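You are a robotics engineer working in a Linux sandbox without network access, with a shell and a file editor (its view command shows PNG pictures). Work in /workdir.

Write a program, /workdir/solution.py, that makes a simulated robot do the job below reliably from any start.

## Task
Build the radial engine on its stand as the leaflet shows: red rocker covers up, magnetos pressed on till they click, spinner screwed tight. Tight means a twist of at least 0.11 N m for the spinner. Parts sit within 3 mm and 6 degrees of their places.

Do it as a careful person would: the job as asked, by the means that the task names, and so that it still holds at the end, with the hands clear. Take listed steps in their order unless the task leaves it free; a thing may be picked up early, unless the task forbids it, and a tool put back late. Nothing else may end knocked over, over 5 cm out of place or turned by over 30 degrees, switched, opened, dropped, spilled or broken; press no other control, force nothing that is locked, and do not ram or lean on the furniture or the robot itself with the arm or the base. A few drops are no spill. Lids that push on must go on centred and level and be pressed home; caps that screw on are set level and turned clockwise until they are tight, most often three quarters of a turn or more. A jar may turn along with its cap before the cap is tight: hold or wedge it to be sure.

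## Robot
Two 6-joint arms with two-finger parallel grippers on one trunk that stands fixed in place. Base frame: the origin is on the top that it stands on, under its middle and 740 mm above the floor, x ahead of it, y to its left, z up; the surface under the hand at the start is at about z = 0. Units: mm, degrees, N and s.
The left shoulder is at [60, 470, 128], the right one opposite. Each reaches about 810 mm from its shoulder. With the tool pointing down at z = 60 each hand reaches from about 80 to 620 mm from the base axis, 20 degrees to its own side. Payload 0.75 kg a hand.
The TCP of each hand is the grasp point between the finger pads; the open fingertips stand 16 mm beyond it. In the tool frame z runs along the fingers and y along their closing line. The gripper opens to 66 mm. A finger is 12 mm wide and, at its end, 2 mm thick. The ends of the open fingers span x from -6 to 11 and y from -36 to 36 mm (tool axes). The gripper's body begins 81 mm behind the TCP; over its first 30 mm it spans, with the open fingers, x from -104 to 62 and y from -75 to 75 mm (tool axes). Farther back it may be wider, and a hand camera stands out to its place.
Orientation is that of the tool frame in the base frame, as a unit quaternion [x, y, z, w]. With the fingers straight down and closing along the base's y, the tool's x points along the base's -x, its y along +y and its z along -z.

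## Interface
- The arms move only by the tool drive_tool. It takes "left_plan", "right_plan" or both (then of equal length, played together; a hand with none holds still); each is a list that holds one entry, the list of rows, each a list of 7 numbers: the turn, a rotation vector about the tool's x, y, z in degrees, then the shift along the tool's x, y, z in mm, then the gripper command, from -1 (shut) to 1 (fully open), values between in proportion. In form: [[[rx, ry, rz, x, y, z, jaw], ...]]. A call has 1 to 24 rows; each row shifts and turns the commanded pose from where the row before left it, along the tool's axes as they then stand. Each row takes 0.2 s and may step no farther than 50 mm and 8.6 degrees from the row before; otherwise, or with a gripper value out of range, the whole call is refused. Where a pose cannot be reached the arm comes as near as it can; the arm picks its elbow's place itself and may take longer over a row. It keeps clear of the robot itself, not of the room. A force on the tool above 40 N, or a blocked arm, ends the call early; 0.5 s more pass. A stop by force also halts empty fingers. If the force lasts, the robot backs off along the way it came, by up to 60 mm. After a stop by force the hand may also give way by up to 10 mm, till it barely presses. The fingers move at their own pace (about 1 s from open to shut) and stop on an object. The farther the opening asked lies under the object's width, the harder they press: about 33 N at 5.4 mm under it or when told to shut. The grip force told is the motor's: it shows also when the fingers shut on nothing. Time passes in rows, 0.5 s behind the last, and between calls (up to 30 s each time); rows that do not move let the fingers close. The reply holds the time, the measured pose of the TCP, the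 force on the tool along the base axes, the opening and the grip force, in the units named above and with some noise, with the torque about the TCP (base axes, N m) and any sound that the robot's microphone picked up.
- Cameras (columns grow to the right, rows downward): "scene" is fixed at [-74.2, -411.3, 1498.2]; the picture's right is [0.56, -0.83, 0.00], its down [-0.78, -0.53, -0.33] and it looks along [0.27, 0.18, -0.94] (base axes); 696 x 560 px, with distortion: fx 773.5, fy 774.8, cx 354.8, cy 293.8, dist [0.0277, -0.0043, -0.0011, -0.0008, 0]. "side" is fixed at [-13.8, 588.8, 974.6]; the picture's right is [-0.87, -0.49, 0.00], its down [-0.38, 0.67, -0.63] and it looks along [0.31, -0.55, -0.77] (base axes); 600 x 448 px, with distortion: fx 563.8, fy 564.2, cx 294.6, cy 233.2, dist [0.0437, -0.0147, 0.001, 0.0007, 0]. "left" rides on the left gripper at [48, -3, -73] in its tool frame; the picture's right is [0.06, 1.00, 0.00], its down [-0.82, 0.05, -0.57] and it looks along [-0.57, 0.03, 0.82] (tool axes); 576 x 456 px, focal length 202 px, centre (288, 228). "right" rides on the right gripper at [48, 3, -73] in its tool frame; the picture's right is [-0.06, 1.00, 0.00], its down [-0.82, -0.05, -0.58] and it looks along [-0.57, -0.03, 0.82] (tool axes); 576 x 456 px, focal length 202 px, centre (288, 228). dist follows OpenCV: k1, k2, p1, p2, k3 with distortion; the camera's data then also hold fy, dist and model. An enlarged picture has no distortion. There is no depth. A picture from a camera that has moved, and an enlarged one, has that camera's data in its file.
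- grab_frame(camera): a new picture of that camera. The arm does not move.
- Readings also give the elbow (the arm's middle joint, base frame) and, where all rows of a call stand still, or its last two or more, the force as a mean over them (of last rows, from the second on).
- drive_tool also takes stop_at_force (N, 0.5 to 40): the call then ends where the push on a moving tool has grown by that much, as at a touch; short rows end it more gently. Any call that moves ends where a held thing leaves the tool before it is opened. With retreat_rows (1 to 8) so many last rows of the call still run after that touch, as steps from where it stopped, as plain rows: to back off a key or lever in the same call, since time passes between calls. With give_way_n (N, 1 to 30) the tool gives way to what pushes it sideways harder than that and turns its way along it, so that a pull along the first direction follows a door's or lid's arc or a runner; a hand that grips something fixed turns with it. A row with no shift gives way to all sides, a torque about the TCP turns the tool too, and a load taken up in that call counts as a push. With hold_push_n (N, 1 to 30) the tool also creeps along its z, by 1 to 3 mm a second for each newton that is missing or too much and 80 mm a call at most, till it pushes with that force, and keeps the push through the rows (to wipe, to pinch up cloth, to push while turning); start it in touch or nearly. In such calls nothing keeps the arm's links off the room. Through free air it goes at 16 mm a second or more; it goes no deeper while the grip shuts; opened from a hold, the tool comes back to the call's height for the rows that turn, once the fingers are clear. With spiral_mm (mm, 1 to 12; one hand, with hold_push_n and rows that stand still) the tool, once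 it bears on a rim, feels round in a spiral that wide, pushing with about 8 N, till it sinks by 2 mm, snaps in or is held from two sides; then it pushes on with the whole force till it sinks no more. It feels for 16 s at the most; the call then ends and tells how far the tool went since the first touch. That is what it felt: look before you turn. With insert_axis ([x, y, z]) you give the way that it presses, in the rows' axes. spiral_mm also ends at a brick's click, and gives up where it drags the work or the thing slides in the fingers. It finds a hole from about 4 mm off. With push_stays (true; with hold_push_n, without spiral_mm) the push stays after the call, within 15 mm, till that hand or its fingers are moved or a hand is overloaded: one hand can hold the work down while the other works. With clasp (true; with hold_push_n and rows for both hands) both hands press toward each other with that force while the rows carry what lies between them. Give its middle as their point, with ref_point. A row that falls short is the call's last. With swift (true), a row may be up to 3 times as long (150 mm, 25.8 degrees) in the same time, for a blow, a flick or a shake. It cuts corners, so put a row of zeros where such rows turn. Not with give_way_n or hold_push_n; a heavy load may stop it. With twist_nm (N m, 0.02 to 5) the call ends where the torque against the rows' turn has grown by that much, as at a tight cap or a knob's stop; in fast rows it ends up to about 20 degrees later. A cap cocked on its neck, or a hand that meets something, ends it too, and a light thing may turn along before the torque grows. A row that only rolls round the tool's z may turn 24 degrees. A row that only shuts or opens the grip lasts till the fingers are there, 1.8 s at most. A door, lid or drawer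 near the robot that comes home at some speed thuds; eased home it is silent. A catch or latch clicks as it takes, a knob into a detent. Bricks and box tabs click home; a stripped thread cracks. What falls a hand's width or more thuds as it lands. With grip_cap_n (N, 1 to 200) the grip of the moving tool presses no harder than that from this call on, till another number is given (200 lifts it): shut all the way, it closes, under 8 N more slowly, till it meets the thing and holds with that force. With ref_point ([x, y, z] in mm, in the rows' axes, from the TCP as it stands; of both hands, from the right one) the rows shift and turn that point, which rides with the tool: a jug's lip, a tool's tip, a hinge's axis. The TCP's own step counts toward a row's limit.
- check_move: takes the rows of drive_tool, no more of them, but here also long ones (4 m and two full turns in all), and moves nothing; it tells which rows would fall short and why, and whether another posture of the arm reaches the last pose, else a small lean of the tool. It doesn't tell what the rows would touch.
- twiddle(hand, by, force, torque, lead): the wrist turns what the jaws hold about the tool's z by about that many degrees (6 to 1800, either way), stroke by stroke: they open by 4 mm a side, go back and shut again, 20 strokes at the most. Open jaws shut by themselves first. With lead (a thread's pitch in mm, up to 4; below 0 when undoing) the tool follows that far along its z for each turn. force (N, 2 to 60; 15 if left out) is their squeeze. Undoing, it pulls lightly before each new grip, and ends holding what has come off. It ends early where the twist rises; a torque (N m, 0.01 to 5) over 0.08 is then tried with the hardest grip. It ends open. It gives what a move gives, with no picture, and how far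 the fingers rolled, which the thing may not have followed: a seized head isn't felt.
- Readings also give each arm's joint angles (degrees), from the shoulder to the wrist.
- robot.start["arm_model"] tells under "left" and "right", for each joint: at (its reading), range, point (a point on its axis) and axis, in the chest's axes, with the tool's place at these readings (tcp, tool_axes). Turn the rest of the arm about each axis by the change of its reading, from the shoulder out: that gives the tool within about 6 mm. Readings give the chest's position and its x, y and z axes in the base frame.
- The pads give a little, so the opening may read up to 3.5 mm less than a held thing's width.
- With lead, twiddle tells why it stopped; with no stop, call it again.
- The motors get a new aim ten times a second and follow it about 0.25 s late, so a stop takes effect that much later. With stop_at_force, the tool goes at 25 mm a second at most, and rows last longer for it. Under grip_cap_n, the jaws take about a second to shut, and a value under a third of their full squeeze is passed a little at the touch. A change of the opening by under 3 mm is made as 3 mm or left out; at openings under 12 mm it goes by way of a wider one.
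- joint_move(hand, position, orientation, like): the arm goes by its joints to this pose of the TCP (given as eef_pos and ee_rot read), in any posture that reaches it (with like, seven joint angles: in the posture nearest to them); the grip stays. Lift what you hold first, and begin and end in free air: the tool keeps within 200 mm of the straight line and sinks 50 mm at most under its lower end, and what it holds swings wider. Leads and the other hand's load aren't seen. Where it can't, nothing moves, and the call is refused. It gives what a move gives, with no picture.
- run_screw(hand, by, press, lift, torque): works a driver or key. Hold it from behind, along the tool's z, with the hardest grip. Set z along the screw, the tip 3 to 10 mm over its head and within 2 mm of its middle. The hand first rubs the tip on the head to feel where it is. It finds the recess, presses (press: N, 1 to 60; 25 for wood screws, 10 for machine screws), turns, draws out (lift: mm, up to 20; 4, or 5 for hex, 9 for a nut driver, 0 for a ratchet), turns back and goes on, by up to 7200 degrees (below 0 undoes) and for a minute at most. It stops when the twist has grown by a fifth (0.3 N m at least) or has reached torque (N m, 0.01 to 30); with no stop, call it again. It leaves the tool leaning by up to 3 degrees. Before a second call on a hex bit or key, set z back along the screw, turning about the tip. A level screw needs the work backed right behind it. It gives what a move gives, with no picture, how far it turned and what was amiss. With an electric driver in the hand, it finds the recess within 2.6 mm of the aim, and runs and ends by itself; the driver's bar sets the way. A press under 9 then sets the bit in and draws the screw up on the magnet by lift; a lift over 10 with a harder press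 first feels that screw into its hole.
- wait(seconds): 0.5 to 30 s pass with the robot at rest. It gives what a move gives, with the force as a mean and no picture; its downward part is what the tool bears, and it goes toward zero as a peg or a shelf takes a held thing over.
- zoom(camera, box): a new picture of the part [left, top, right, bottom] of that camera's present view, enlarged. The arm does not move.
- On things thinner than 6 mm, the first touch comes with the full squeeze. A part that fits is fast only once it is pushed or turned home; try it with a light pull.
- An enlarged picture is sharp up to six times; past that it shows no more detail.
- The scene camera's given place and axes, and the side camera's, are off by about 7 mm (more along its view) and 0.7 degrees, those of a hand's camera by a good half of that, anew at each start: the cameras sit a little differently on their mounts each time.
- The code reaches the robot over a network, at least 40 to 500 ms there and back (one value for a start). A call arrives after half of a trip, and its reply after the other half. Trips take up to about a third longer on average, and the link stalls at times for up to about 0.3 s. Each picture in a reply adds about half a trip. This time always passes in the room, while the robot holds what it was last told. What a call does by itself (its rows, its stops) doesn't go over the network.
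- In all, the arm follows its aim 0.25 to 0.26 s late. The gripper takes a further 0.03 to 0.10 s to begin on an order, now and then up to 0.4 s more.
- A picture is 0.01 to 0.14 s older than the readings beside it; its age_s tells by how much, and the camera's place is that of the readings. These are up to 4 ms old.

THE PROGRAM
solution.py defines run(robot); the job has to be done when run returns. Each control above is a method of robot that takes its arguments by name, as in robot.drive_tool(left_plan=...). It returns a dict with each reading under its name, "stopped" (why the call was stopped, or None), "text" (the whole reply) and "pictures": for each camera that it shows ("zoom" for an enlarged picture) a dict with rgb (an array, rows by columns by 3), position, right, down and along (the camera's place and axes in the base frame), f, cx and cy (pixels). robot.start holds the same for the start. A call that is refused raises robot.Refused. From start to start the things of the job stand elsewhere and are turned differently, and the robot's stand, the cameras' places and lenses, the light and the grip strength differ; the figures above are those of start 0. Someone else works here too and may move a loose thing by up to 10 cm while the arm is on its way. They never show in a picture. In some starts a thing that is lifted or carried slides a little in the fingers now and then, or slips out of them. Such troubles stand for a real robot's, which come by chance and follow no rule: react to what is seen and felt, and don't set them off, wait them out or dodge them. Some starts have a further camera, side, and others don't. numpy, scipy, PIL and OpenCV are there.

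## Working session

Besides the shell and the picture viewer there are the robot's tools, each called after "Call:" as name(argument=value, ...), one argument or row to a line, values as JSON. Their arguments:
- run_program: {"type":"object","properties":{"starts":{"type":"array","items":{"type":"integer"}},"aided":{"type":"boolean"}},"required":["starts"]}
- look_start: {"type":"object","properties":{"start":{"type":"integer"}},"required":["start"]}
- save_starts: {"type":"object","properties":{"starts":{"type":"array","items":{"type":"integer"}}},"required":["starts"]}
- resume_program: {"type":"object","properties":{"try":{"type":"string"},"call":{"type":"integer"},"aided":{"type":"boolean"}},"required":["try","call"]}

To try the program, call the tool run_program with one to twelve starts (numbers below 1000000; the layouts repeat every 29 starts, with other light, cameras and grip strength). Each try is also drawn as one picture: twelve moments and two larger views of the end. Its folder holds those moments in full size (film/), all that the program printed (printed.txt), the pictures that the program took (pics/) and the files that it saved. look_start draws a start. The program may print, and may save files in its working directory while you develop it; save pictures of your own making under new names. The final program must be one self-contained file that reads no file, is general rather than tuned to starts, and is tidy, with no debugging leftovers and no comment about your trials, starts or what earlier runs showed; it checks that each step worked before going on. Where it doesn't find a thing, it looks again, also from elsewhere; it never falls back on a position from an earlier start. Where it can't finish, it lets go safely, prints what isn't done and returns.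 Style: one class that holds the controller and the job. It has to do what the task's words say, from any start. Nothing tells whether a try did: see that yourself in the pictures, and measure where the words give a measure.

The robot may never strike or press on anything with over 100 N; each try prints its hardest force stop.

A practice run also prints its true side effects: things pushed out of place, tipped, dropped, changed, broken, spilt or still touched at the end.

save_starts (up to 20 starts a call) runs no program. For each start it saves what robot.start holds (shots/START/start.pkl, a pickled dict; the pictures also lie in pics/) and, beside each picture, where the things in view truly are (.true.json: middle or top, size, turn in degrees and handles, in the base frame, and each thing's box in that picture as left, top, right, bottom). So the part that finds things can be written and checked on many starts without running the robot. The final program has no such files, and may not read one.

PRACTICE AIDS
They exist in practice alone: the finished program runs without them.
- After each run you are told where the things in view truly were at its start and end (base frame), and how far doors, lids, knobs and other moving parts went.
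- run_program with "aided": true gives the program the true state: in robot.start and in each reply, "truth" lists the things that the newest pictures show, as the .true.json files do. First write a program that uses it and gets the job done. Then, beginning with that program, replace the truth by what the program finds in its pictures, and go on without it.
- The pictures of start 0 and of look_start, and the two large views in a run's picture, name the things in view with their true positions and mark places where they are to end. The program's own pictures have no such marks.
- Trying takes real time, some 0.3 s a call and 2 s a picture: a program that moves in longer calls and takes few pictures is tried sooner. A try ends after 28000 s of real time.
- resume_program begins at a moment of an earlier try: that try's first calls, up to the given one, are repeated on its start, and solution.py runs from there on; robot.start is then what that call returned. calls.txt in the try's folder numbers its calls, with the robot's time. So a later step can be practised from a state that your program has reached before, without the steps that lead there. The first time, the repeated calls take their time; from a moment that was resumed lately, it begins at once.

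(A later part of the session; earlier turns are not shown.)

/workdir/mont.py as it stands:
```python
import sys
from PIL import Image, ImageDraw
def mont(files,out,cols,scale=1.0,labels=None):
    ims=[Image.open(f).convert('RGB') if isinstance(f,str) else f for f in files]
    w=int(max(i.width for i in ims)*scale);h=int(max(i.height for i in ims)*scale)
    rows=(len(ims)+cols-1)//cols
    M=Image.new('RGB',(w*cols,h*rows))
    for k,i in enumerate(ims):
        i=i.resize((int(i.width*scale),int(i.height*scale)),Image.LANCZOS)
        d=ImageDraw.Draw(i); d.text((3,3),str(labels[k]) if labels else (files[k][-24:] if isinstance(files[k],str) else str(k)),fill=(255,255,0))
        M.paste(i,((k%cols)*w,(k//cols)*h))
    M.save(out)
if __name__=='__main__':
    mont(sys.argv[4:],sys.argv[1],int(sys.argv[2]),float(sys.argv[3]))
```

View /workdir/v/a.png

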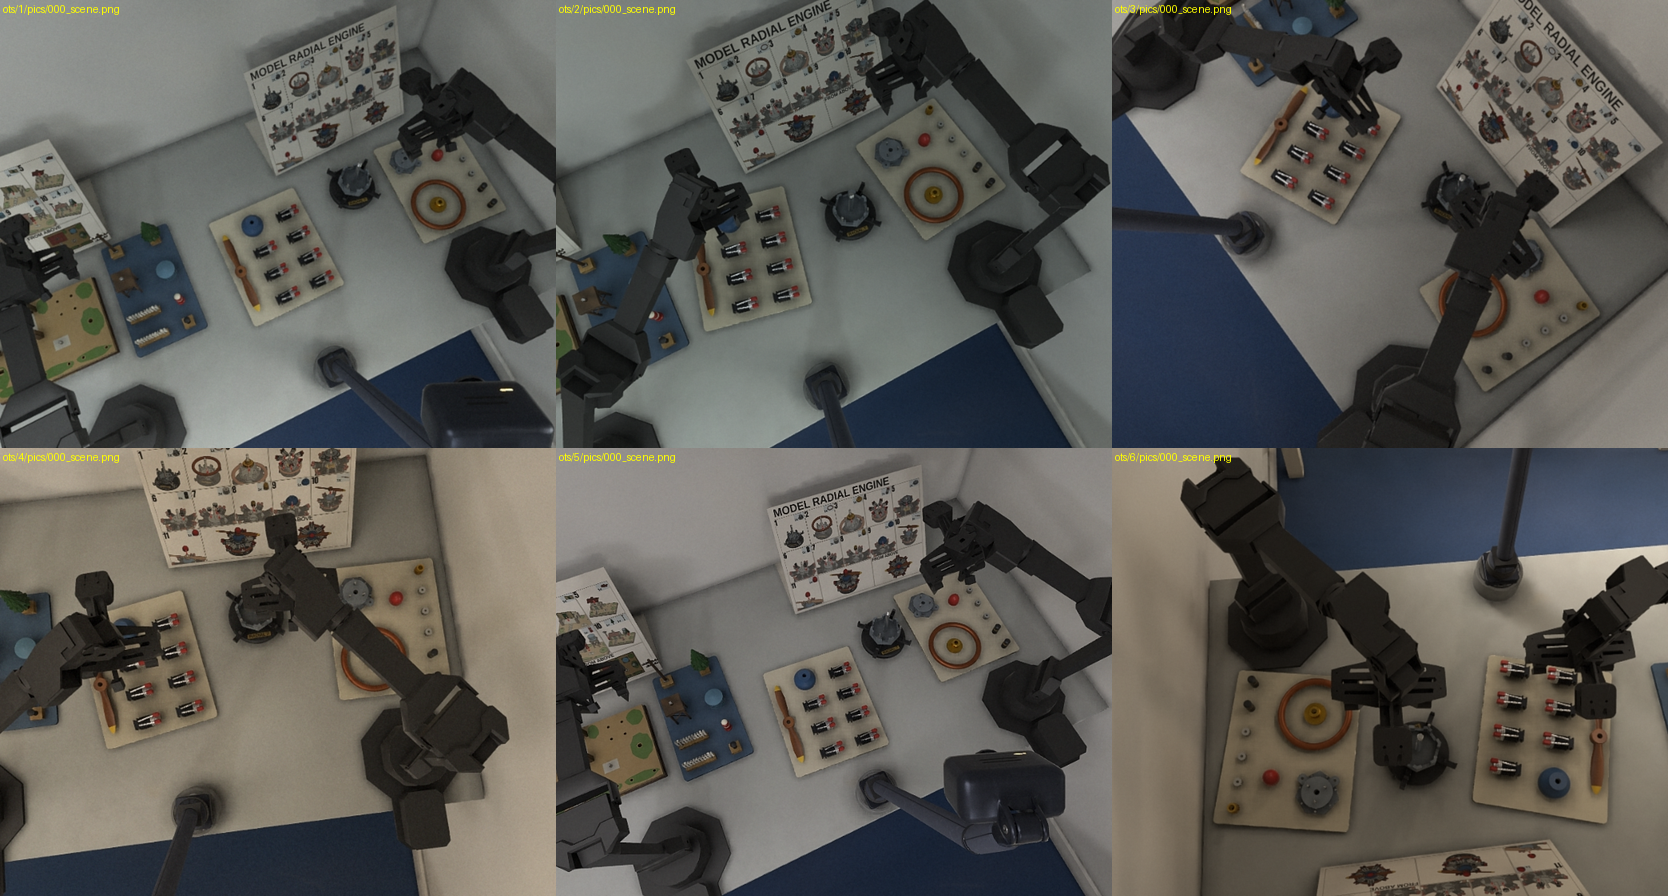

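View /workdir/v/b.png

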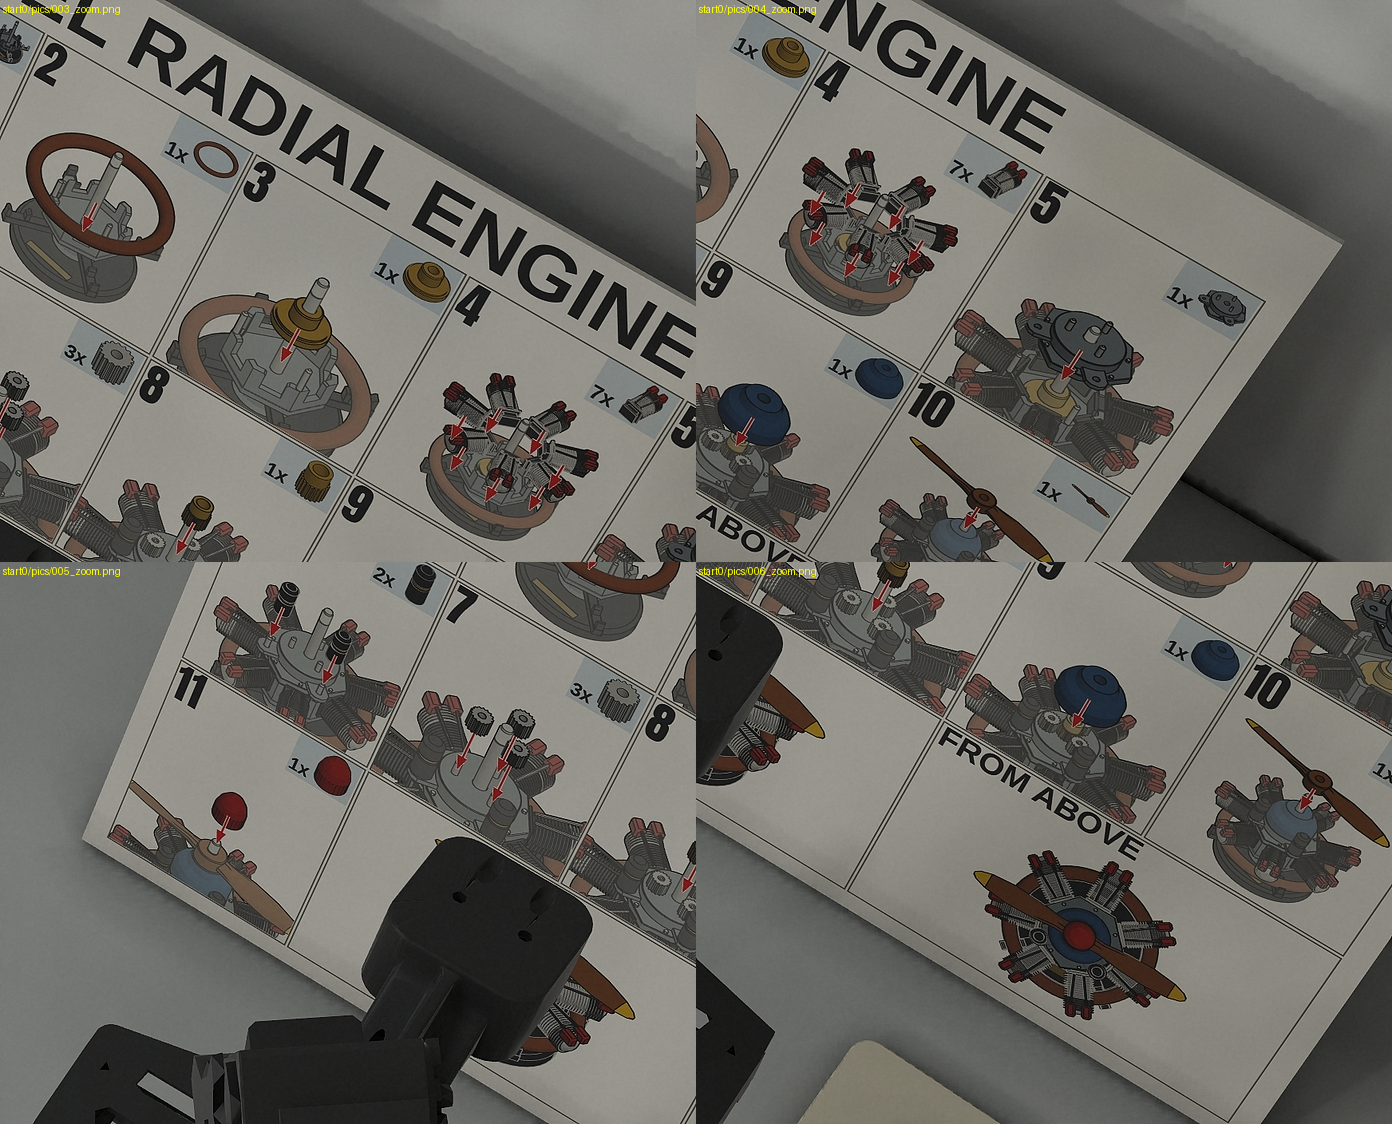

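View /workdir/v/c.png

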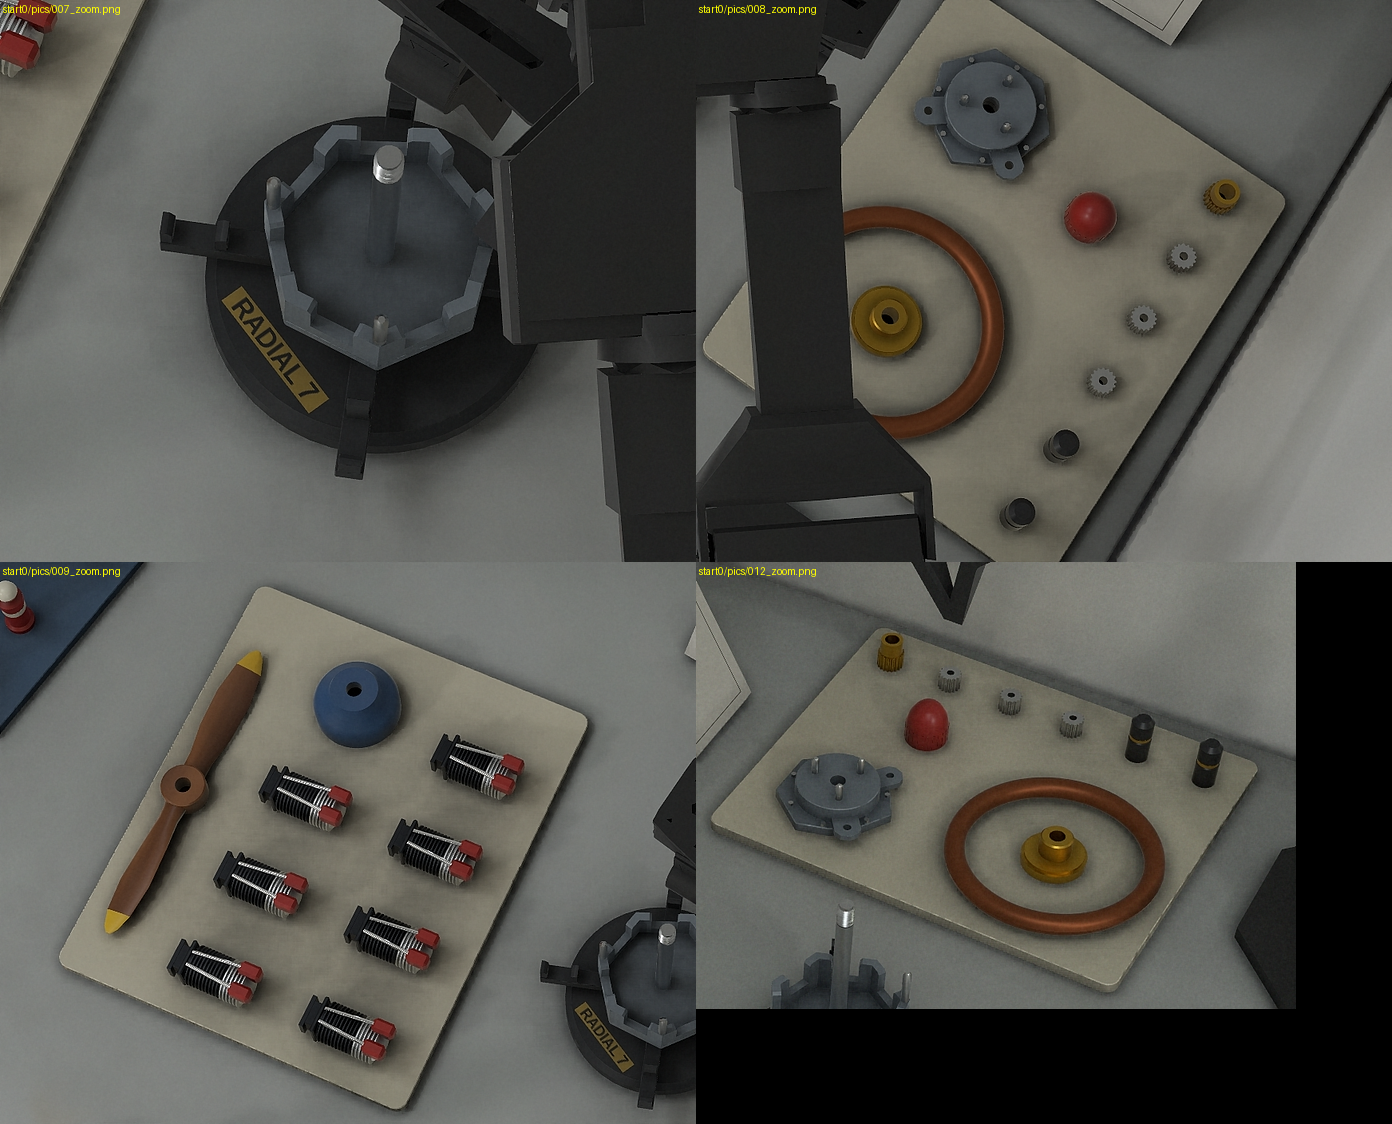

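```bash
cd /workdir; cat > stats.py <<'E'
import pickle,json,numpy as np,glob
np.set_printoptions(precision=1,suppress=True,linewidth=200)
for s in range(29):
    st=pickle.load(open(f'shots/{s}/start.pkl','rb'))
    T={}
    for f in glob.glob(f'shots/{s}/pics/*.true.json'):
        for t in json.load(open(f))['things']:
            T[(t['name'],tuple(t['centre']))]=t
    names=sorted(set(k[0] for k in T))
    g=lambda n:[ (t['centre'],t['yaw']) for k,t in T.items() if k[0]==n]
    print(s,'stand',g('engine stand'),'ring',g('exhaust ring'),'nose',g('nose case'),len(T))
    print('    ',{k:(np.array(p['position']).round(0).tolist(),round(p['f']),p['rgb'].shape[:2]) for k,p in st['pictures'].items() if k in('scene','side')}, st['left_eef_pos'],st['right_eef_pos'], st['pictures']['right']['f'],st['pictures']['right']['rgb'].shape)
print(names)
E
python3 stats.py
```

```text
0 stand [([332.0, -189.0, 75.0], -109.0)] ring [([290.0, -427.0, 15.0], -91.0)] nose [([386.0, 94.0, 24.0], -79.0)] 16
     {'scene': ([-74.0, -411.0, 1498.0], 774, (560, 696)), 'side': ([-14.0, 589.0, 975.0], 564, (448, 600))} [395.4, 469.4, 202.9] [312.1, -278.3, 336.2] 202.3 (456, 576, 3)
1 stand [([403.0, -259.0, 75.0], -99.0)] ring [([261.0, -442.0, 15.0], -92.0)] nose [([413.0, 32.0, 24.0], -89.0)] 16
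     {'scene': ([-28.0, 146.0, 1163.0], 589, (560, 696)), 'side': ([-223.0, 629.0, 794.0], 528, (448, 600))} [395.2, 470.7, 202.9] [305.2, -331.2, 310.7] 202.3 (456, 576, 3)
2 stand [([324.0, -226.0, 75.0], -96.0)] ring [([275.0, -430.0, 15.0], -83.0)] nose [([443.0, 42.0, 24.0], -102.0)] 16
     {'scene': ([23.0, -57.0, 1033.0], 556, (560, 696)), 'side': ([-396.0, 400.0, 1049.0], 615, (448, 600))} [349.6, 44.6, 223.3] [412.9, -378.8, 266.6] 202.3 (456, 576, 3)
3 stand [([410.0, -207.0, 75.0], -65.0)] ring [([294.0, -409.0, 15.0], -96.0)] nose [([332.0, 134.0, 24.0], -68.0)] 16
     {'scene': ([83.0, -395.0, 1098.0], 637, (560, 696)), 'side': ([-367.0, 555.0, 1087.0], 615, (448, 600))} [288.8, 5.2, 223.4] [308.1, -339.2, 270.0] 202.3 (456, 576, 3)
4 stand [([406.0, -173.0, 75.0], -88.0)] ring [([276.0, -421.0, 15.0], -91.0)] nose [([407.0, 121.0, 24.0], -80.0)] 16
     {'scene': ([105.0, -198.0, 1102.0], 617, (560, 696)), 'side': ([-120.0, 470.0, 1226.0], 615, (448, 600))} [284.2, 48.6, 274.9] [339.1, -242.9, 260.2] 202.3 (456, 576, 3)
5 stand [([376.0, -210.0, 75.0], -92.0)] ring [([270.0, -379.0, 15.0], -91.0)] nose [([348.0, 41.0, 24.0], -94.0)] 16
     {'scene': ([-125.0, 169.0, 1134.0], 565, (560, 696)), 'side': ([-172.0, 708.0, 786.0], 576, (448, 600))} [395.3, 470.5, 202.9] [296.9, -293.9, 323.9] 202.3 (456, 576, 3)
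6 stand [([361.0, -208.0, 75.0], -73.0)] ring [([267.0, -399.0, 15.0], -99.0)] nose [([442.0, 42.0, 24.0], -104.0)] 16
     {'scene': ([567.0, -265.0, 1025.0], 669, (560, 696)), 'side': ([26.0, 294.0, 896.0], 560, (448, 600))} [287.4, 19.5, 223.4] [329.0, -257.6, 270.8] 202.3 (456, 576, 3)
7 stand [([395.0, -183.0, 75.0], -104.0)] ring [([261.0, -408.0, 15.0], -91.0)] nose [([426.0, 88.0, 24.0], -102.0)] 16
     {'scene': ([91.0, -244.0, 1081.0], 583, (560, 696)), 'side': ([-122.0, 342.0, 845.0], 546, (448, 600))} [344.1, 73.5, 223.2] [280.3, -215.4, 295.8] 202.3 (456, 576, 3)
8 stand [([393.0, -192.0, 75.0], -82.0)] ring [([256.0, -431.0, 15.0], -91.0)] nose [([429.0, 95.0, 24.0], -99.0)] 16
     {'scene': ([53.0, -217.0, 1084.0], 659, (560, 696)), 'side': ([-255.0, 348.0, 744.0], 585, (448, 600))} [348.1, 54.9, 223.8] [353.3, -221.6, 225.6] 202.3 (456, 576, 3)
9 stand [([337.0, -198.0, 75.0], -118.0)] ring [([295.0, -399.0, 15.0], -93.0)] nose [([428.0, 92.0, 24.0], -106.0)] 16
     {'scene': ([99.0, -361.0, 1083.0], 652, (560, 696)), 'side': ([-247.0, 364.0, 775.0], 542, (448, 600))} [350.7, 36.0, 223.7] [313.7, -276.7, 331.4] 202.3 (456, 576, 3)
10 stand [([351.0, -211.0, 75.0], -74.0)] ring [([294.0, -395.0, 15.0], -93.0)] nose [([421.0, 101.0, 24.0], -90.0)] 16
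     {'scene': ([69.0, -400.0, 1052.0], 637, (560, 696)), 'side': ([-265.0, 381.0, 689.0], 559, (448, 600))} [350.8, 35.9, 223.4] [282.2, -213.2, 311.2] 202.3 (456, 576, 3)
11 stand [([382.0, -239.0, 75.0], -119.0)] ring [([266.0, -445.0, 15.0], -85.0)] nose [([435.0, 46.0, 24.0], -90.0)] 16
     {'scene': ([1.0, 151.0, 1154.0], 574, (560, 696)), 'side': ([-220.0, 743.0, 1191.0], 615, (448, 600))} [396.4, 469.5, 243.6] [348.4, -296.8, 248.7] 202.3 (456, 576, 3)
12 stand [([403.0, -199.0, 75.0], -111.0)] ring [([247.0, -406.0, 15.0], -90.0)] nose [([367.0, 118.0, 24.0], -70.0)] 16
     {'scene': ([29.0, 60.0, 1044.0], 519, (560, 696)), 'side': ([500.0, 661.0, 1095.0], 615, (448, 600))} [348.7, 48.7, 223.9] [312.3, -277.3, 252.2] 202.3 (456, 576, 3)
13 stand [([345.0, -176.0, 75.0], -103.0)] ring [([269.0, -411.0, 15.0], -76.0)] nose [([405.0, 104.0, 24.0], -93.0)] 16
     {'scene': ([56.0, -430.0, 1017.0], 618, (560, 696)), 'side': ([-250.0, 424.0, 612.0], 551, (448, 600))} [344.3, 75.1, 244.8] [354.4, -219.8, 225.6] 202.3 (456, 576, 3)
14 stand [([405.0, -249.0, 75.0], -52.0)] ring [([264.0, -446.0, 15.0], -91.0)] nose [([436.0, 77.0, 24.0], -78.0)] 16
     {'scene': ([-86.0, 158.0, 1141.0], 568, (560, 696)), 'side': ([-297.0, 593.0, 769.0], 484, (448, 600))} [397.0, 470.7, 297.3] [316.1, -355.9, 302.9] 202.3 (456, 576, 3)
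15 stand [([348.0, -253.0, 75.0], -88.0)] ring [([268.0, -453.0, 15.0], -81.0)] nose [([405.0, 16.0, 24.0], -104.0)] 16
     {'scene': ([29.0, -166.0, 1053.0], 577, (560, 696)), 'side': ([-382.0, 491.0, 989.0], 615, (448, 600))} [288.1, 6.5, 223.2] [360.7, -445.8, 322.8] 202.3 (456, 576, 3)
16 stand [([377.0, -186.0, 75.0], -71.0)] ring [([283.0, -418.0, 15.0], -82.0)] nose [([336.0, 76.0, 24.0], -101.0)] 16
     {'scene': ([45.0, -386.0, 1077.0], 586, (560, 696)), 'side': ([-444.0, 650.0, 905.0], 615, (448, 600))} [350.6, 32.8, 219.5] [376.5, -263.5, 225.1] 202.3 (456, 576, 3)
17 stand [([336.0, -248.0, 75.0], -83.0)] ring [([252.0, -438.0, 15.0], -96.0)] nose [([365.0, 101.0, 24.0], -61.0)] 16
     {'scene': ([-80.0, -91.0, 1183.0], 548, (560, 696)), 'side': ([-249.0, 599.0, 836.0], 519, (448, 600))} [395.5, 470.6, 203.6] [324.8, -419.2, 335.2] 202.3 (456, 576, 3)
18 stand [([349.0, -180.0, 75.0], -64.0)] ring [([295.0, -379.0, 15.0], -96.0)] nose [([440.0, 73.0, 24.0], -91.0)] 16
     {'scene': ([113.0, -343.0, 1053.0], 662, (560, 696)), 'side': ([-92.0, 305.0, 842.0], 566, (448, 600))} [344.8, 73.4, 252.6] [341.7, -239.9, 253.1] 202.3 (456, 576, 3)
19 stand [([335.0, -158.0, 75.0], -94.0)] ring [([278.0, -338.0, 15.0], -95.0)] nose [([439.0, 123.0, 24.0], -82.0)] 16
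     {'scene': ([254.0, -245.0, 1419.0], 774, (560, 696)), 'side': ([-167.0, 420.0, 721.0], 520, (448, 600))} [343.4, 75.6, 223.8] [284.1, -210.2, 293.8] 202.3 (456, 576, 3)
20 stand [([378.0, -170.0, 75.0], -96.0)] ring [([256.0, -407.0, 15.0], -79.0)] nose [([413.0, 78.0, 24.0], -94.0)] 16
     {'scene': ([556.0, -214.0, 1008.0], 688, (560, 696)), 'side': ([-386.0, 537.0, 1502.0], 615, (448, 600))} [285.1, 46.1, 262.9] [271.5, -226.4, 316.5] 202.3 (456, 576, 3)
21 stand [([378.0, -223.0, 75.0], -99.0)] ring [([270.0, -436.0, 15.0], -86.0)] nose [([378.0, 49.0, 24.0], -91.0)] 16
     {'scene': ([-86.0, -113.0, 1029.0], 762, (560, 696)), 'side': ([-360.0, 437.0, 1081.0], 615, (448, 600))} [288.4, 2.3, 223.8] [360.1, -409.7, 301.5] 202.3 (456, 576, 3)
22 stand [([390.0, -239.0, 75.0], -74.0)] ring [([247.0, -443.0, 15.0], -89.0)] nose [([424.0, 34.0, 24.0], -92.0)] 16
     {'scene': ([4.0, -61.0, 1022.0], 550, (560, 696)), 'side': ([529.0, 383.0, 767.0], 475, (448, 600))} [288.2, 2.9, 223.5] [317.1, -373.2, 290.4] 202.3 (456, 576, 3)
23 stand [([373.0, -188.0, 75.0], -71.0)] ring [([270.0, -420.0, 15.0], -89.0)] nose [([418.0, 116.0, 24.0], -90.0)] 16
     {'scene': ([40.0, -390.0, 1058.0], 609, (560, 696)), 'side': ([603.0, 374.0, 830.0], 488, (448, 600))} [349.6, 47.3, 223.1] [271.2, -226.9, 310.7] 202.3 (456, 576, 3)
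24 stand [([341.0, -196.0, 75.0], -104.0)] ring [([282.0, -373.0, 15.0], -90.0)] nose [([371.0, 131.0, 24.0], -76.0)] 16
     {'scene': ([-29.0, 27.0, 1059.0], 552, (560, 696)), 'side': ([-241.0, 680.0, 1038.0], 615, (448, 600))} [350.9, 32.2, 223.2] [335.1, -249.5, 249.1] 202.3 (456, 576, 3)
25 stand [([336.0, -176.0, 75.0], -87.0)] ring [([247.0, -415.0, 15.0], -88.0)] nose [([363.0, 124.0, 24.0], -76.0)] 16
     {'scene': ([-55.0, -445.0, 1398.0], 774, (560, 696)), 'side': ([-113.0, 301.0, 908.0], 526, (448, 600))} [350.6, 39.9, 223.3] [327.8, -259.2, 249.7] 202.3 (456, 576, 3)
26 stand [([405.0, -191.0, 75.0], -71.0)] ring [([277.0, -413.0, 15.0], -95.0)] nose [([454.0, 96.0, 24.0], -88.0)] 16
     {'scene': ([376.0, -338.0, 1427.0], 741, (560, 696)), 'side': ([-9.0, 353.0, 853.0], 500, (448, 600))} [349.0, 50.0, 223.8] [431.5, -388.9, 225.9] 202.3 (456, 576, 3)
27 stand [([413.0, -182.0, 75.0], -65.0)] ring [([265.0, -374.0, 15.0], -96.0)] nose [([406.0, 82.0, 24.0], -106.0)] 16
     {'scene': ([-206.0, -17.0, 1357.0], 774, (560, 696)), 'side': ([-262.0, 395.0, 710.0], 554, (448, 600))} [350.4, 38.8, 223.1] [322.8, -264.8, 259.0] 202.3 (456, 576, 3)
28 stand [([344.0, -173.0, 75.0], -79.0)] ring [([245.0, -371.0, 15.0], -87.0)] nose [([359.0, 132.0, 24.0], -72.0)] 16
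     {'scene': ([44.0, -94.0, 1067.0], 564, (560, 696)), 'side': ([-410.0, 512.0, 1039.0], 615, (448, 600))} [349.9, 41.3, 223.4] [369.6, -350.1, 292.4] 202.3 (456, 576, 3)
['cam drum', 'engine cylinder', 'engine stand', 'exhaust ring', 'front crankcase', 'nose case', 'planet gear', 'sun gear']
```

```bash
cd /workdir; python3 mont.py v/a.png 5 0.5 $(for i in $(seq 7 28); do echo shots/$i/pics/000_scene.png; done); python3 mont.py v/b.png 5 0.55 $(for i in $(seq 1 20); do echo shots/$i/pics/000_side.png; done)
```

```text
(no output)
```

View /workdir/v/a.png

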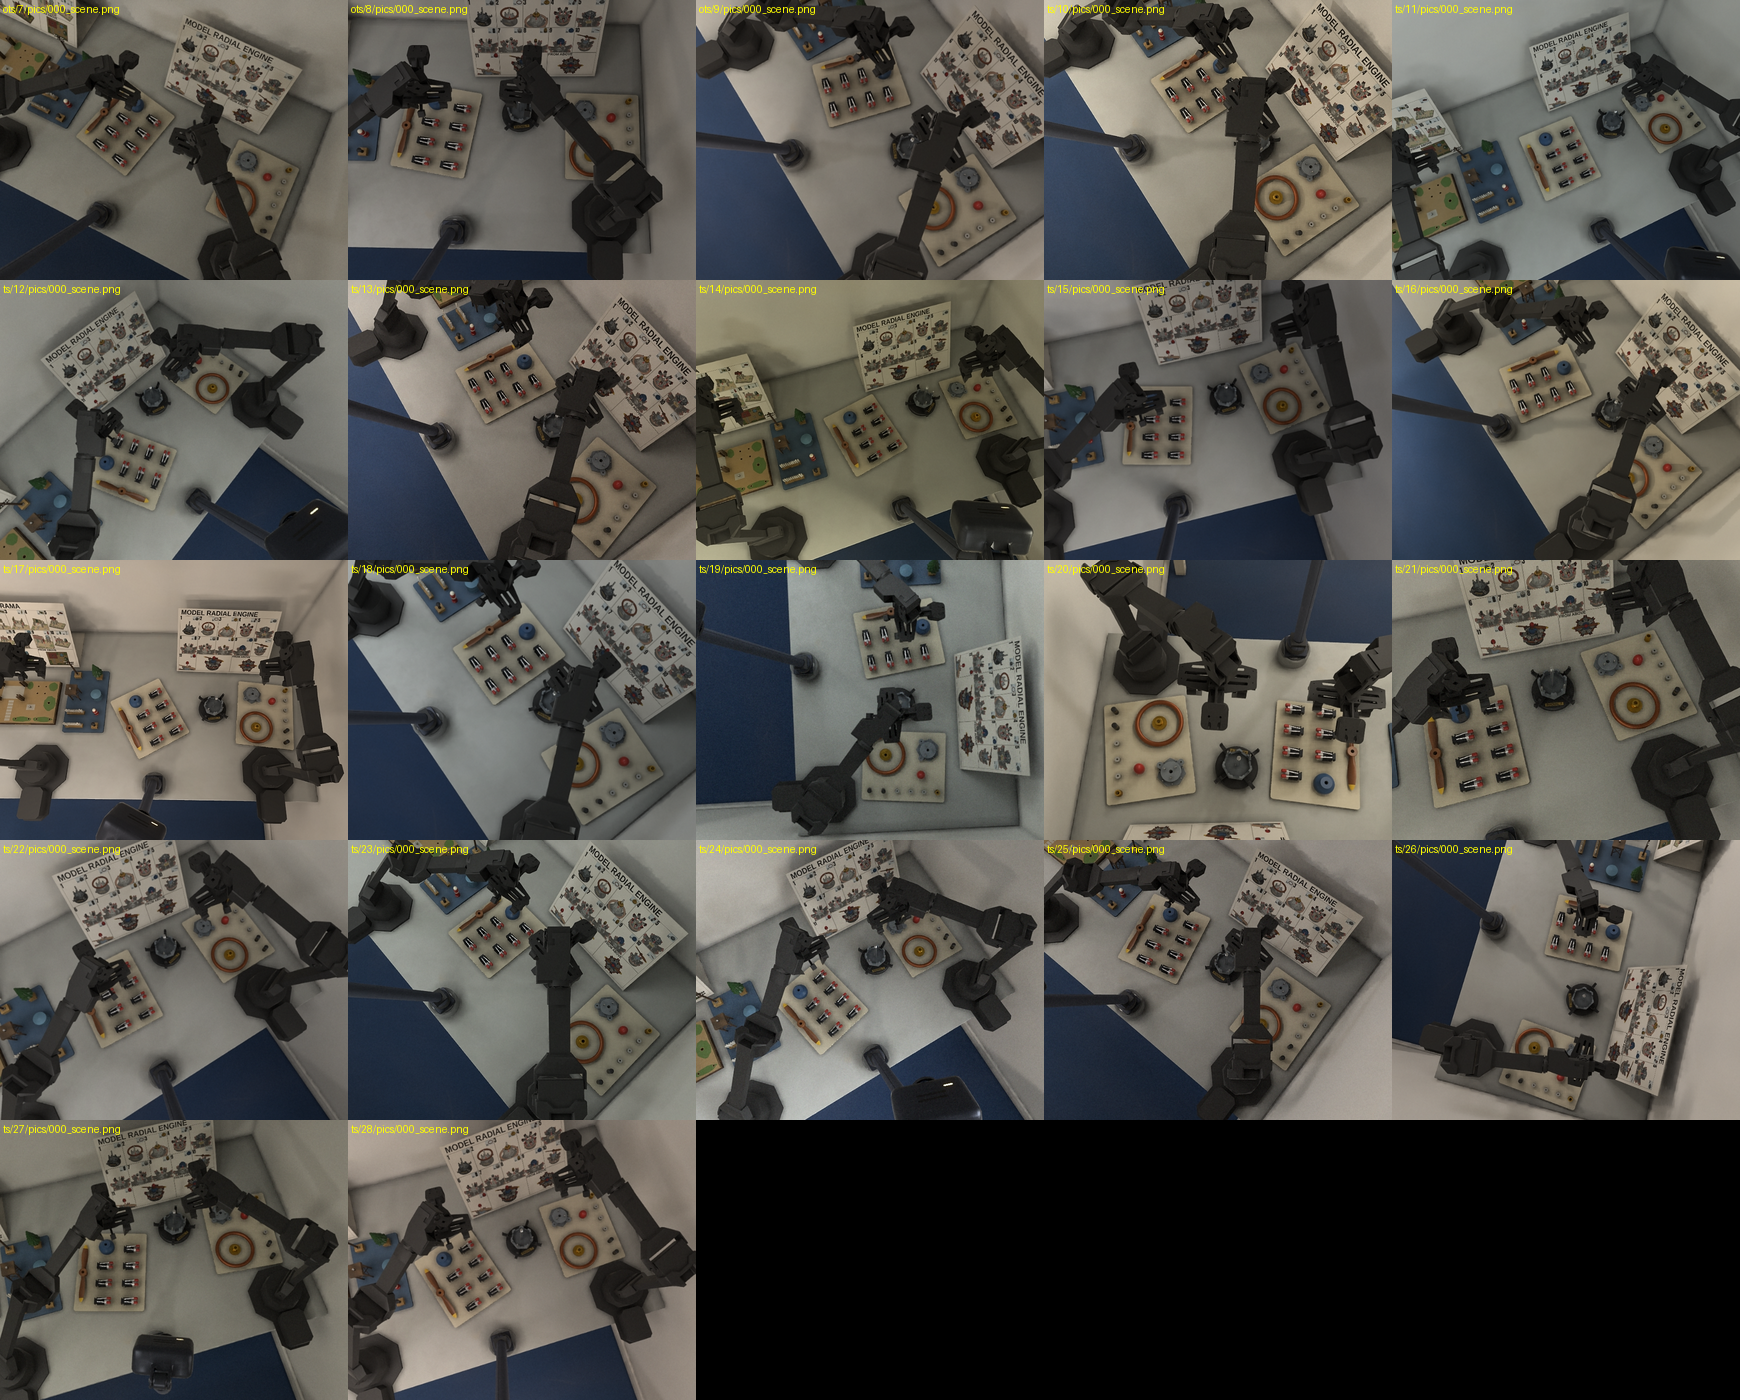

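View /workdir/v/b.png

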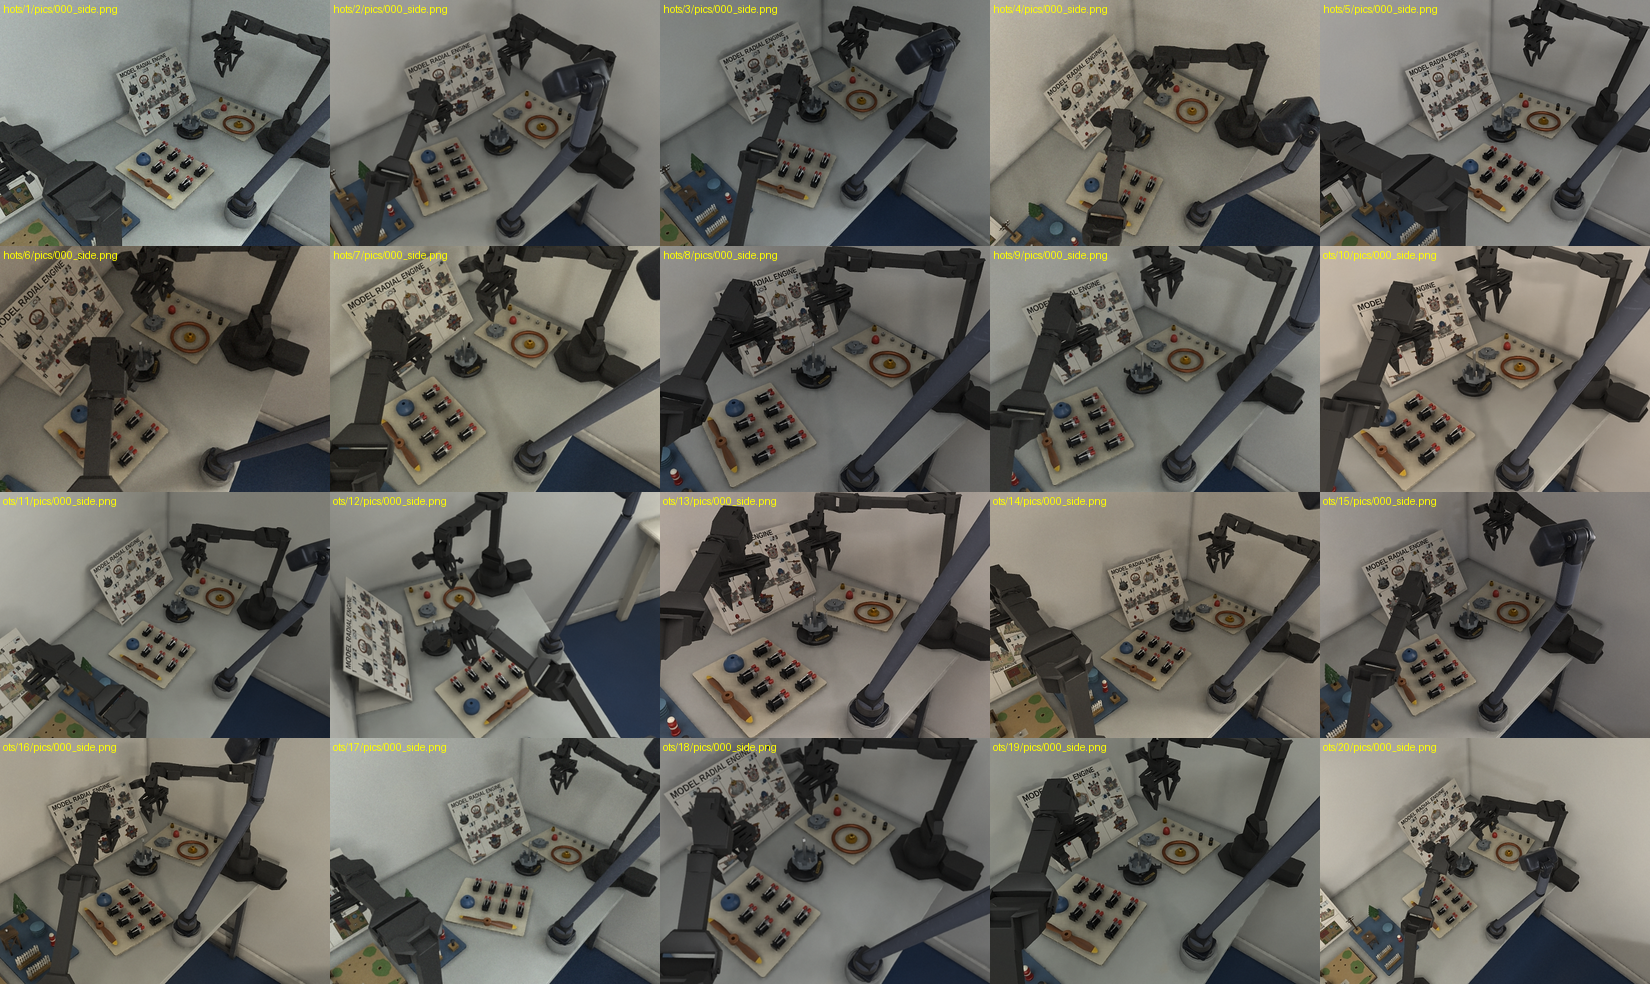

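```bash
cd /workdir; python3 -c "
import cv2,scipy,numpy,PIL;print(cv2.__version__,scipy.__version__,numpy.__version__,PIL.__version__)"; pip list 2>/dev/null | head -30; which gcc g++ cc
cat > solution.py <<'E'
import numpy as np, time, os
from scipy.spatial.transform import Rotation as Rot
np.set_printoptions(precision=2,suppress=True,linewidth=200)
def pose(r,h='right'):
    return np.array(r[h+'_eef_pos']),Rot.from_quat(r[h+'_ee_rot']).as_matrix()
def run(robot):
    print(os.getcwd())
    r=robot.start
    p0,R0=pose(r)
    def show(tag,r):
        p,R=pose(r)
        print(tag,'t',r['t'],'dp',R0.T@(p-p0),'dr',Rot.from_matrix(R0.T@R).as_rotvec(degrees=True),'F',r['right_ft_force'],'T',r['right_wrist_torque'],r['right_joint angles'],r['stopped'],list(r.get('pictures',{})),round(time.time()-t0,1))
    t0=time.time()
    def d(rows,**k):
        r=robot.drive_tool(right_plan=[rows],**k); show(str(rows[0])+'x%d'%len(rows),r); return r
    r=d([[0,0,0,0,0,0,1]]); print(r['text'])
    r=d([[0,0,0,0,0,0,1]]*3)
    r=d([[0,0,0,0,0,10,1]]*5)
    r=d([[0,0,0,0,0,0,1]]*3)
    for ax in (3,4,5):
      for sg in (1,-1):
        for k in range(8):
            row=[0,0,0,0,0,0,1];row[ax]=sg*1.0
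            r=d([row])
    r=d([[0,0,0,10,0,0,1]]*5)
    r=d([[0,0,0,-10,0,0,1]]*5)
    r=d([[0,0,0,0,10,0,1]]*5)
    r=d([[0,0,0,0,-10,0,1]]*5)
    r=robot.wait(seconds=2);show('wait',r)
    r=robot.grab_frame(camera='right');print(r['text'],r.keys())
    print(robot.check_move(right_plan=[[[0,0,0,0,500,0,1]]])['text'])
    r=robot.joint_move(hand='right',position=[330,-300,200],orientation=[0,1,0,0]);print(r['text'])
E
```

```text
4.12.0 1.16.1 2.3.5 12.3.0which: no gcc in (/usr/local/sbin:/usr/local/bin:/usr/sbin:/usr/bin:/sbin:/bin)
which: no g++ in (/usr/local/sbin:/usr/local/bin:/usr/sbin:/usr/bin:/sbin:/bin)
which: no cc in (/usr/local/sbin:/usr/local/bin:/usr/sbin:/usr/bin:/sbin:/bin)
```

Call:
run_program(
  starts=[0],
)

```text
start 0: the program ran to its end; ended at 51 s after 60 calls; force stops 0; side effects: none; picture: runs/004_start0/film.png
truly, at the start (base frame, mm): engine stand middle [332.0, -189.0, 75.0], turned -109.0 degrees; exhaust ring middle [290.0, -427.0, 15.0], turned -91.0 degrees; cam drum middle [290.0, -427.0, 20.0], turned -91.0 degrees; engine cylinder middle [198.0, -39.0, 24.0], turned -79.0 degrees; engine cylinder middle [180.0, 53.0, 24.0], turned -79.0 degrees; engine cylinder middle [263.0, -27.0, 24.0], turned -79.0 degrees; engine cylinder middle [245.0, 66.0, 24.0], turned -79.0 degrees; engine cylinder middle [328.0, -14.0, 24.0], turned -79.0 degrees; engine cylinder middle [310.0, 78.0, 24.0], turned -79.0 degrees; engine cylinder middle [393.0, -2.0, 24.0], turned -79.0 degrees; front crankcase middle [441.0, -409.0, 23.0], turned -91.0 degrees; planet gear middle [333.0, -556.0, 14.0], turned -91.0 degrees; planet gear middle [381.0, -557.0, 14.0], turned -91.0 degrees; planet gear middle [429.0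, -558.0, 14.0], turned -91.0 degrees; sun gear middle [477.0, -560.0, 19.0], turned -91.0 degrees; nose case middle [386.0, 94.0, 24.0], turned -79.0 degrees
truly, at the end (base frame, mm): engine stand middle [332.0, -189.0, 75.0], turned -109.0 degrees; exhaust ring middle [290.0, -427.0, 15.0], turned -91.0 degrees; cam drum middle [290.0, -427.0, 20.0], turned -91.0 degrees; engine cylinder middle [198.0, -39.0, 24.0], turned -79.0 degrees; engine cylinder middle [180.0, 53.0, 24.0], turned -79.0 degrees; engine cylinder middle [263.0, -27.0, 24.0], turned -79.0 degrees; engine cylinder middle [245.0, 66.0, 24.0], turned -79.0 degrees; engine cylinder middle [328.0, -14.0, 24.0], turned -79.0 degrees; engine cylinder middle [310.0, 78.0, 24.0], turned -79.0 degrees; engine cylinder middle [393.0, -2.0, 24.0], turned -79.0 degrees; front crankcase middle [441.0, -409.0, 23.0], turned -91.0 degrees; planet gear middle [333.0, -556.0, 14.0], turned -91.0 degrees; planet gear middle [381.0, -557.0, 14.0], turned -91.0 degrees; planet gear middle [429.0, -558.0, 14.0], turned -91.0 degrees; sun gear middle [477.0, -560.0, 19.0], turned -91.0 degrees; nose case middle [386.0, 94.0, 24.0], turned -79.0 degrees
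ne [] 19.3
[0, 0, 0, 0, 0, -1.0, 1]x1 t 38.6 dp [-0.6   1.19 59.29] dr [ 0.46  0.46 -0.  ] F [0.2, -0.1, -6.4] T [0.21, -0.25, -0.01] [37.4, -6.4, 0.0, 88.1, -0.1, 100.0, 37.2] None [] 19.7
[0, 0, 0, 0, 0, -1.0, 1]x1 t 39.4 dp [-0.59  1.18 58.19] dr [ 0.46  0.46 -0.  ] F [-1.8, -1.7, -6.3] T [0.19, -0.28, 0.01] [37.4, -6.5, 0.0, 87.8, -0.1, 100.1, 37.1] None [] 20.1
[0, 0, 0, 0, 0, -1.0, 1]x1 t 40.1 dp [-0.27  0.87 56.79] dr [ 0.46  0.46 -0.  ] F [-1.7, -1.0, -7.4] T [0.2, -0.25, -0.01] [37.4, -6.5, 0.0, 87.6, -0.1, 100.4, 37.1] None [] 20.5
[0, 0, 0, 0, 0, -1.0, 1]x1 t 40.9 dp [-0.35  0.55 55.2 ] dr [ 0.34  0.46 -0.  ] F [-1.6, -2.5, -6.6] T [0.21, -0.25, 0.0] [37.4, -6.5, 0.0, 87.3, -0.1, 100.6, 37.1] None [] 20.8
[0, 0, 0, 10, 0, 0, 1]x5 t 42.5 dp [46.39  1.7  51.15] dr [ 0.   -0.11  0.  ] F [7.1, 5.8, 4.8] T [0.16, -0.2, 0.04] [43.3, -13.4, 0.0, 93.6, -0.1, 100.6, 43.1] None [] 21.6
[0, 0, 0, -10, 0, 0, 1]x5 t 44.0 dp [ 2.58 -1.66 52.45] dr [ 0.11  0.23 -0.  ] F [-7.3, -5.5, -6.6] T [-0.05, 0.16, -0.04] [37.4, -7.3, 0.0, 87.7, -0.1, 100.8, 37.2] None [] 22.6
[0, 0, 0, 0, 10, 0, 1]x5 t 45.6 dp [ 0.6  48.81 50.32] dr [ 0.   -0.23  0.  ] F [-6.9, -7.3, -8.3] T [0.26, -0.22, 0.02] [43.8, -0.9, 0.0, 80.1, -0.1, 101.6, 43.5] None [] 23.4
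[0, 0, 0, 0, -10, 0, 1]x5 t 47.1 dp [-1.94  2.43 53.26] dr [0.23 0.34 0.11] F [8.4, 7.8, 7.0] T [-0.19, 0.25, 0.0] [37.4, -6.1, 0.0, 86.5, -0.1, 100.8, 37.2] None [] 24.3
wait t 49.7 dp [-1.64  2.13 53.47] dr [0.23 0.34 0.11] F [8.1, 6.6, 6.0] T [-0.15, 0.21, 0.0] [37.4, -6.2, 0.0, 86.6, -0.1, 100.8, 37.2] None [] 25.6
taken dict_keys(['stopped', 'text', 'taken', 'pictures'])
right hand would fall short: row 1 (row 1: joint 5 at its end (1 is at the shoulder); short by 276.0 mm and 0.0 degrees; no clear posture reaches the last pose from here)
t: 50.9
left_eef_pos: [395.6, 469.3, 202.5]
left_ee_rot: [0.001, 1.0, 0.003, -0.006]
left_ft_force: [-0.3, 0.3, -0.1]
left_wrist_torque: [-0.02, 0.01, -0.01]
left_grip_width: 65.9
left_finger_force: 0.0
left_joint angles: [0.3, -3.8, 0.0, 99.3, -0.3, 85.2, 0.1]
left_elbow: [99.1, 469.8, 431.0]
right_eef_pos: [330.5, -298.7, 193.9]
right_ee_rot: [-0.001, 1.0, -0.006, -0.008]
right_ft_force: [9.3, 6.1, 3.2]
right_wrist_torque: [-0.15, 0.21, -0.01]
right_grip_width: 65.9
right_finger_force: 0.0
right_joint angles: [32.4, -6.2, 0.0, 103.6, -0.1, 83.8, 32.2]
right_elbow: [82.9, -455.9, 433.2]
chest position: [-0.1, 0.0, 128.1]
chest axes: [[1.0, 0.0, 0.0], [0.0, 1.0, 0.0], [0.0, 0.0, 1.0]]
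```

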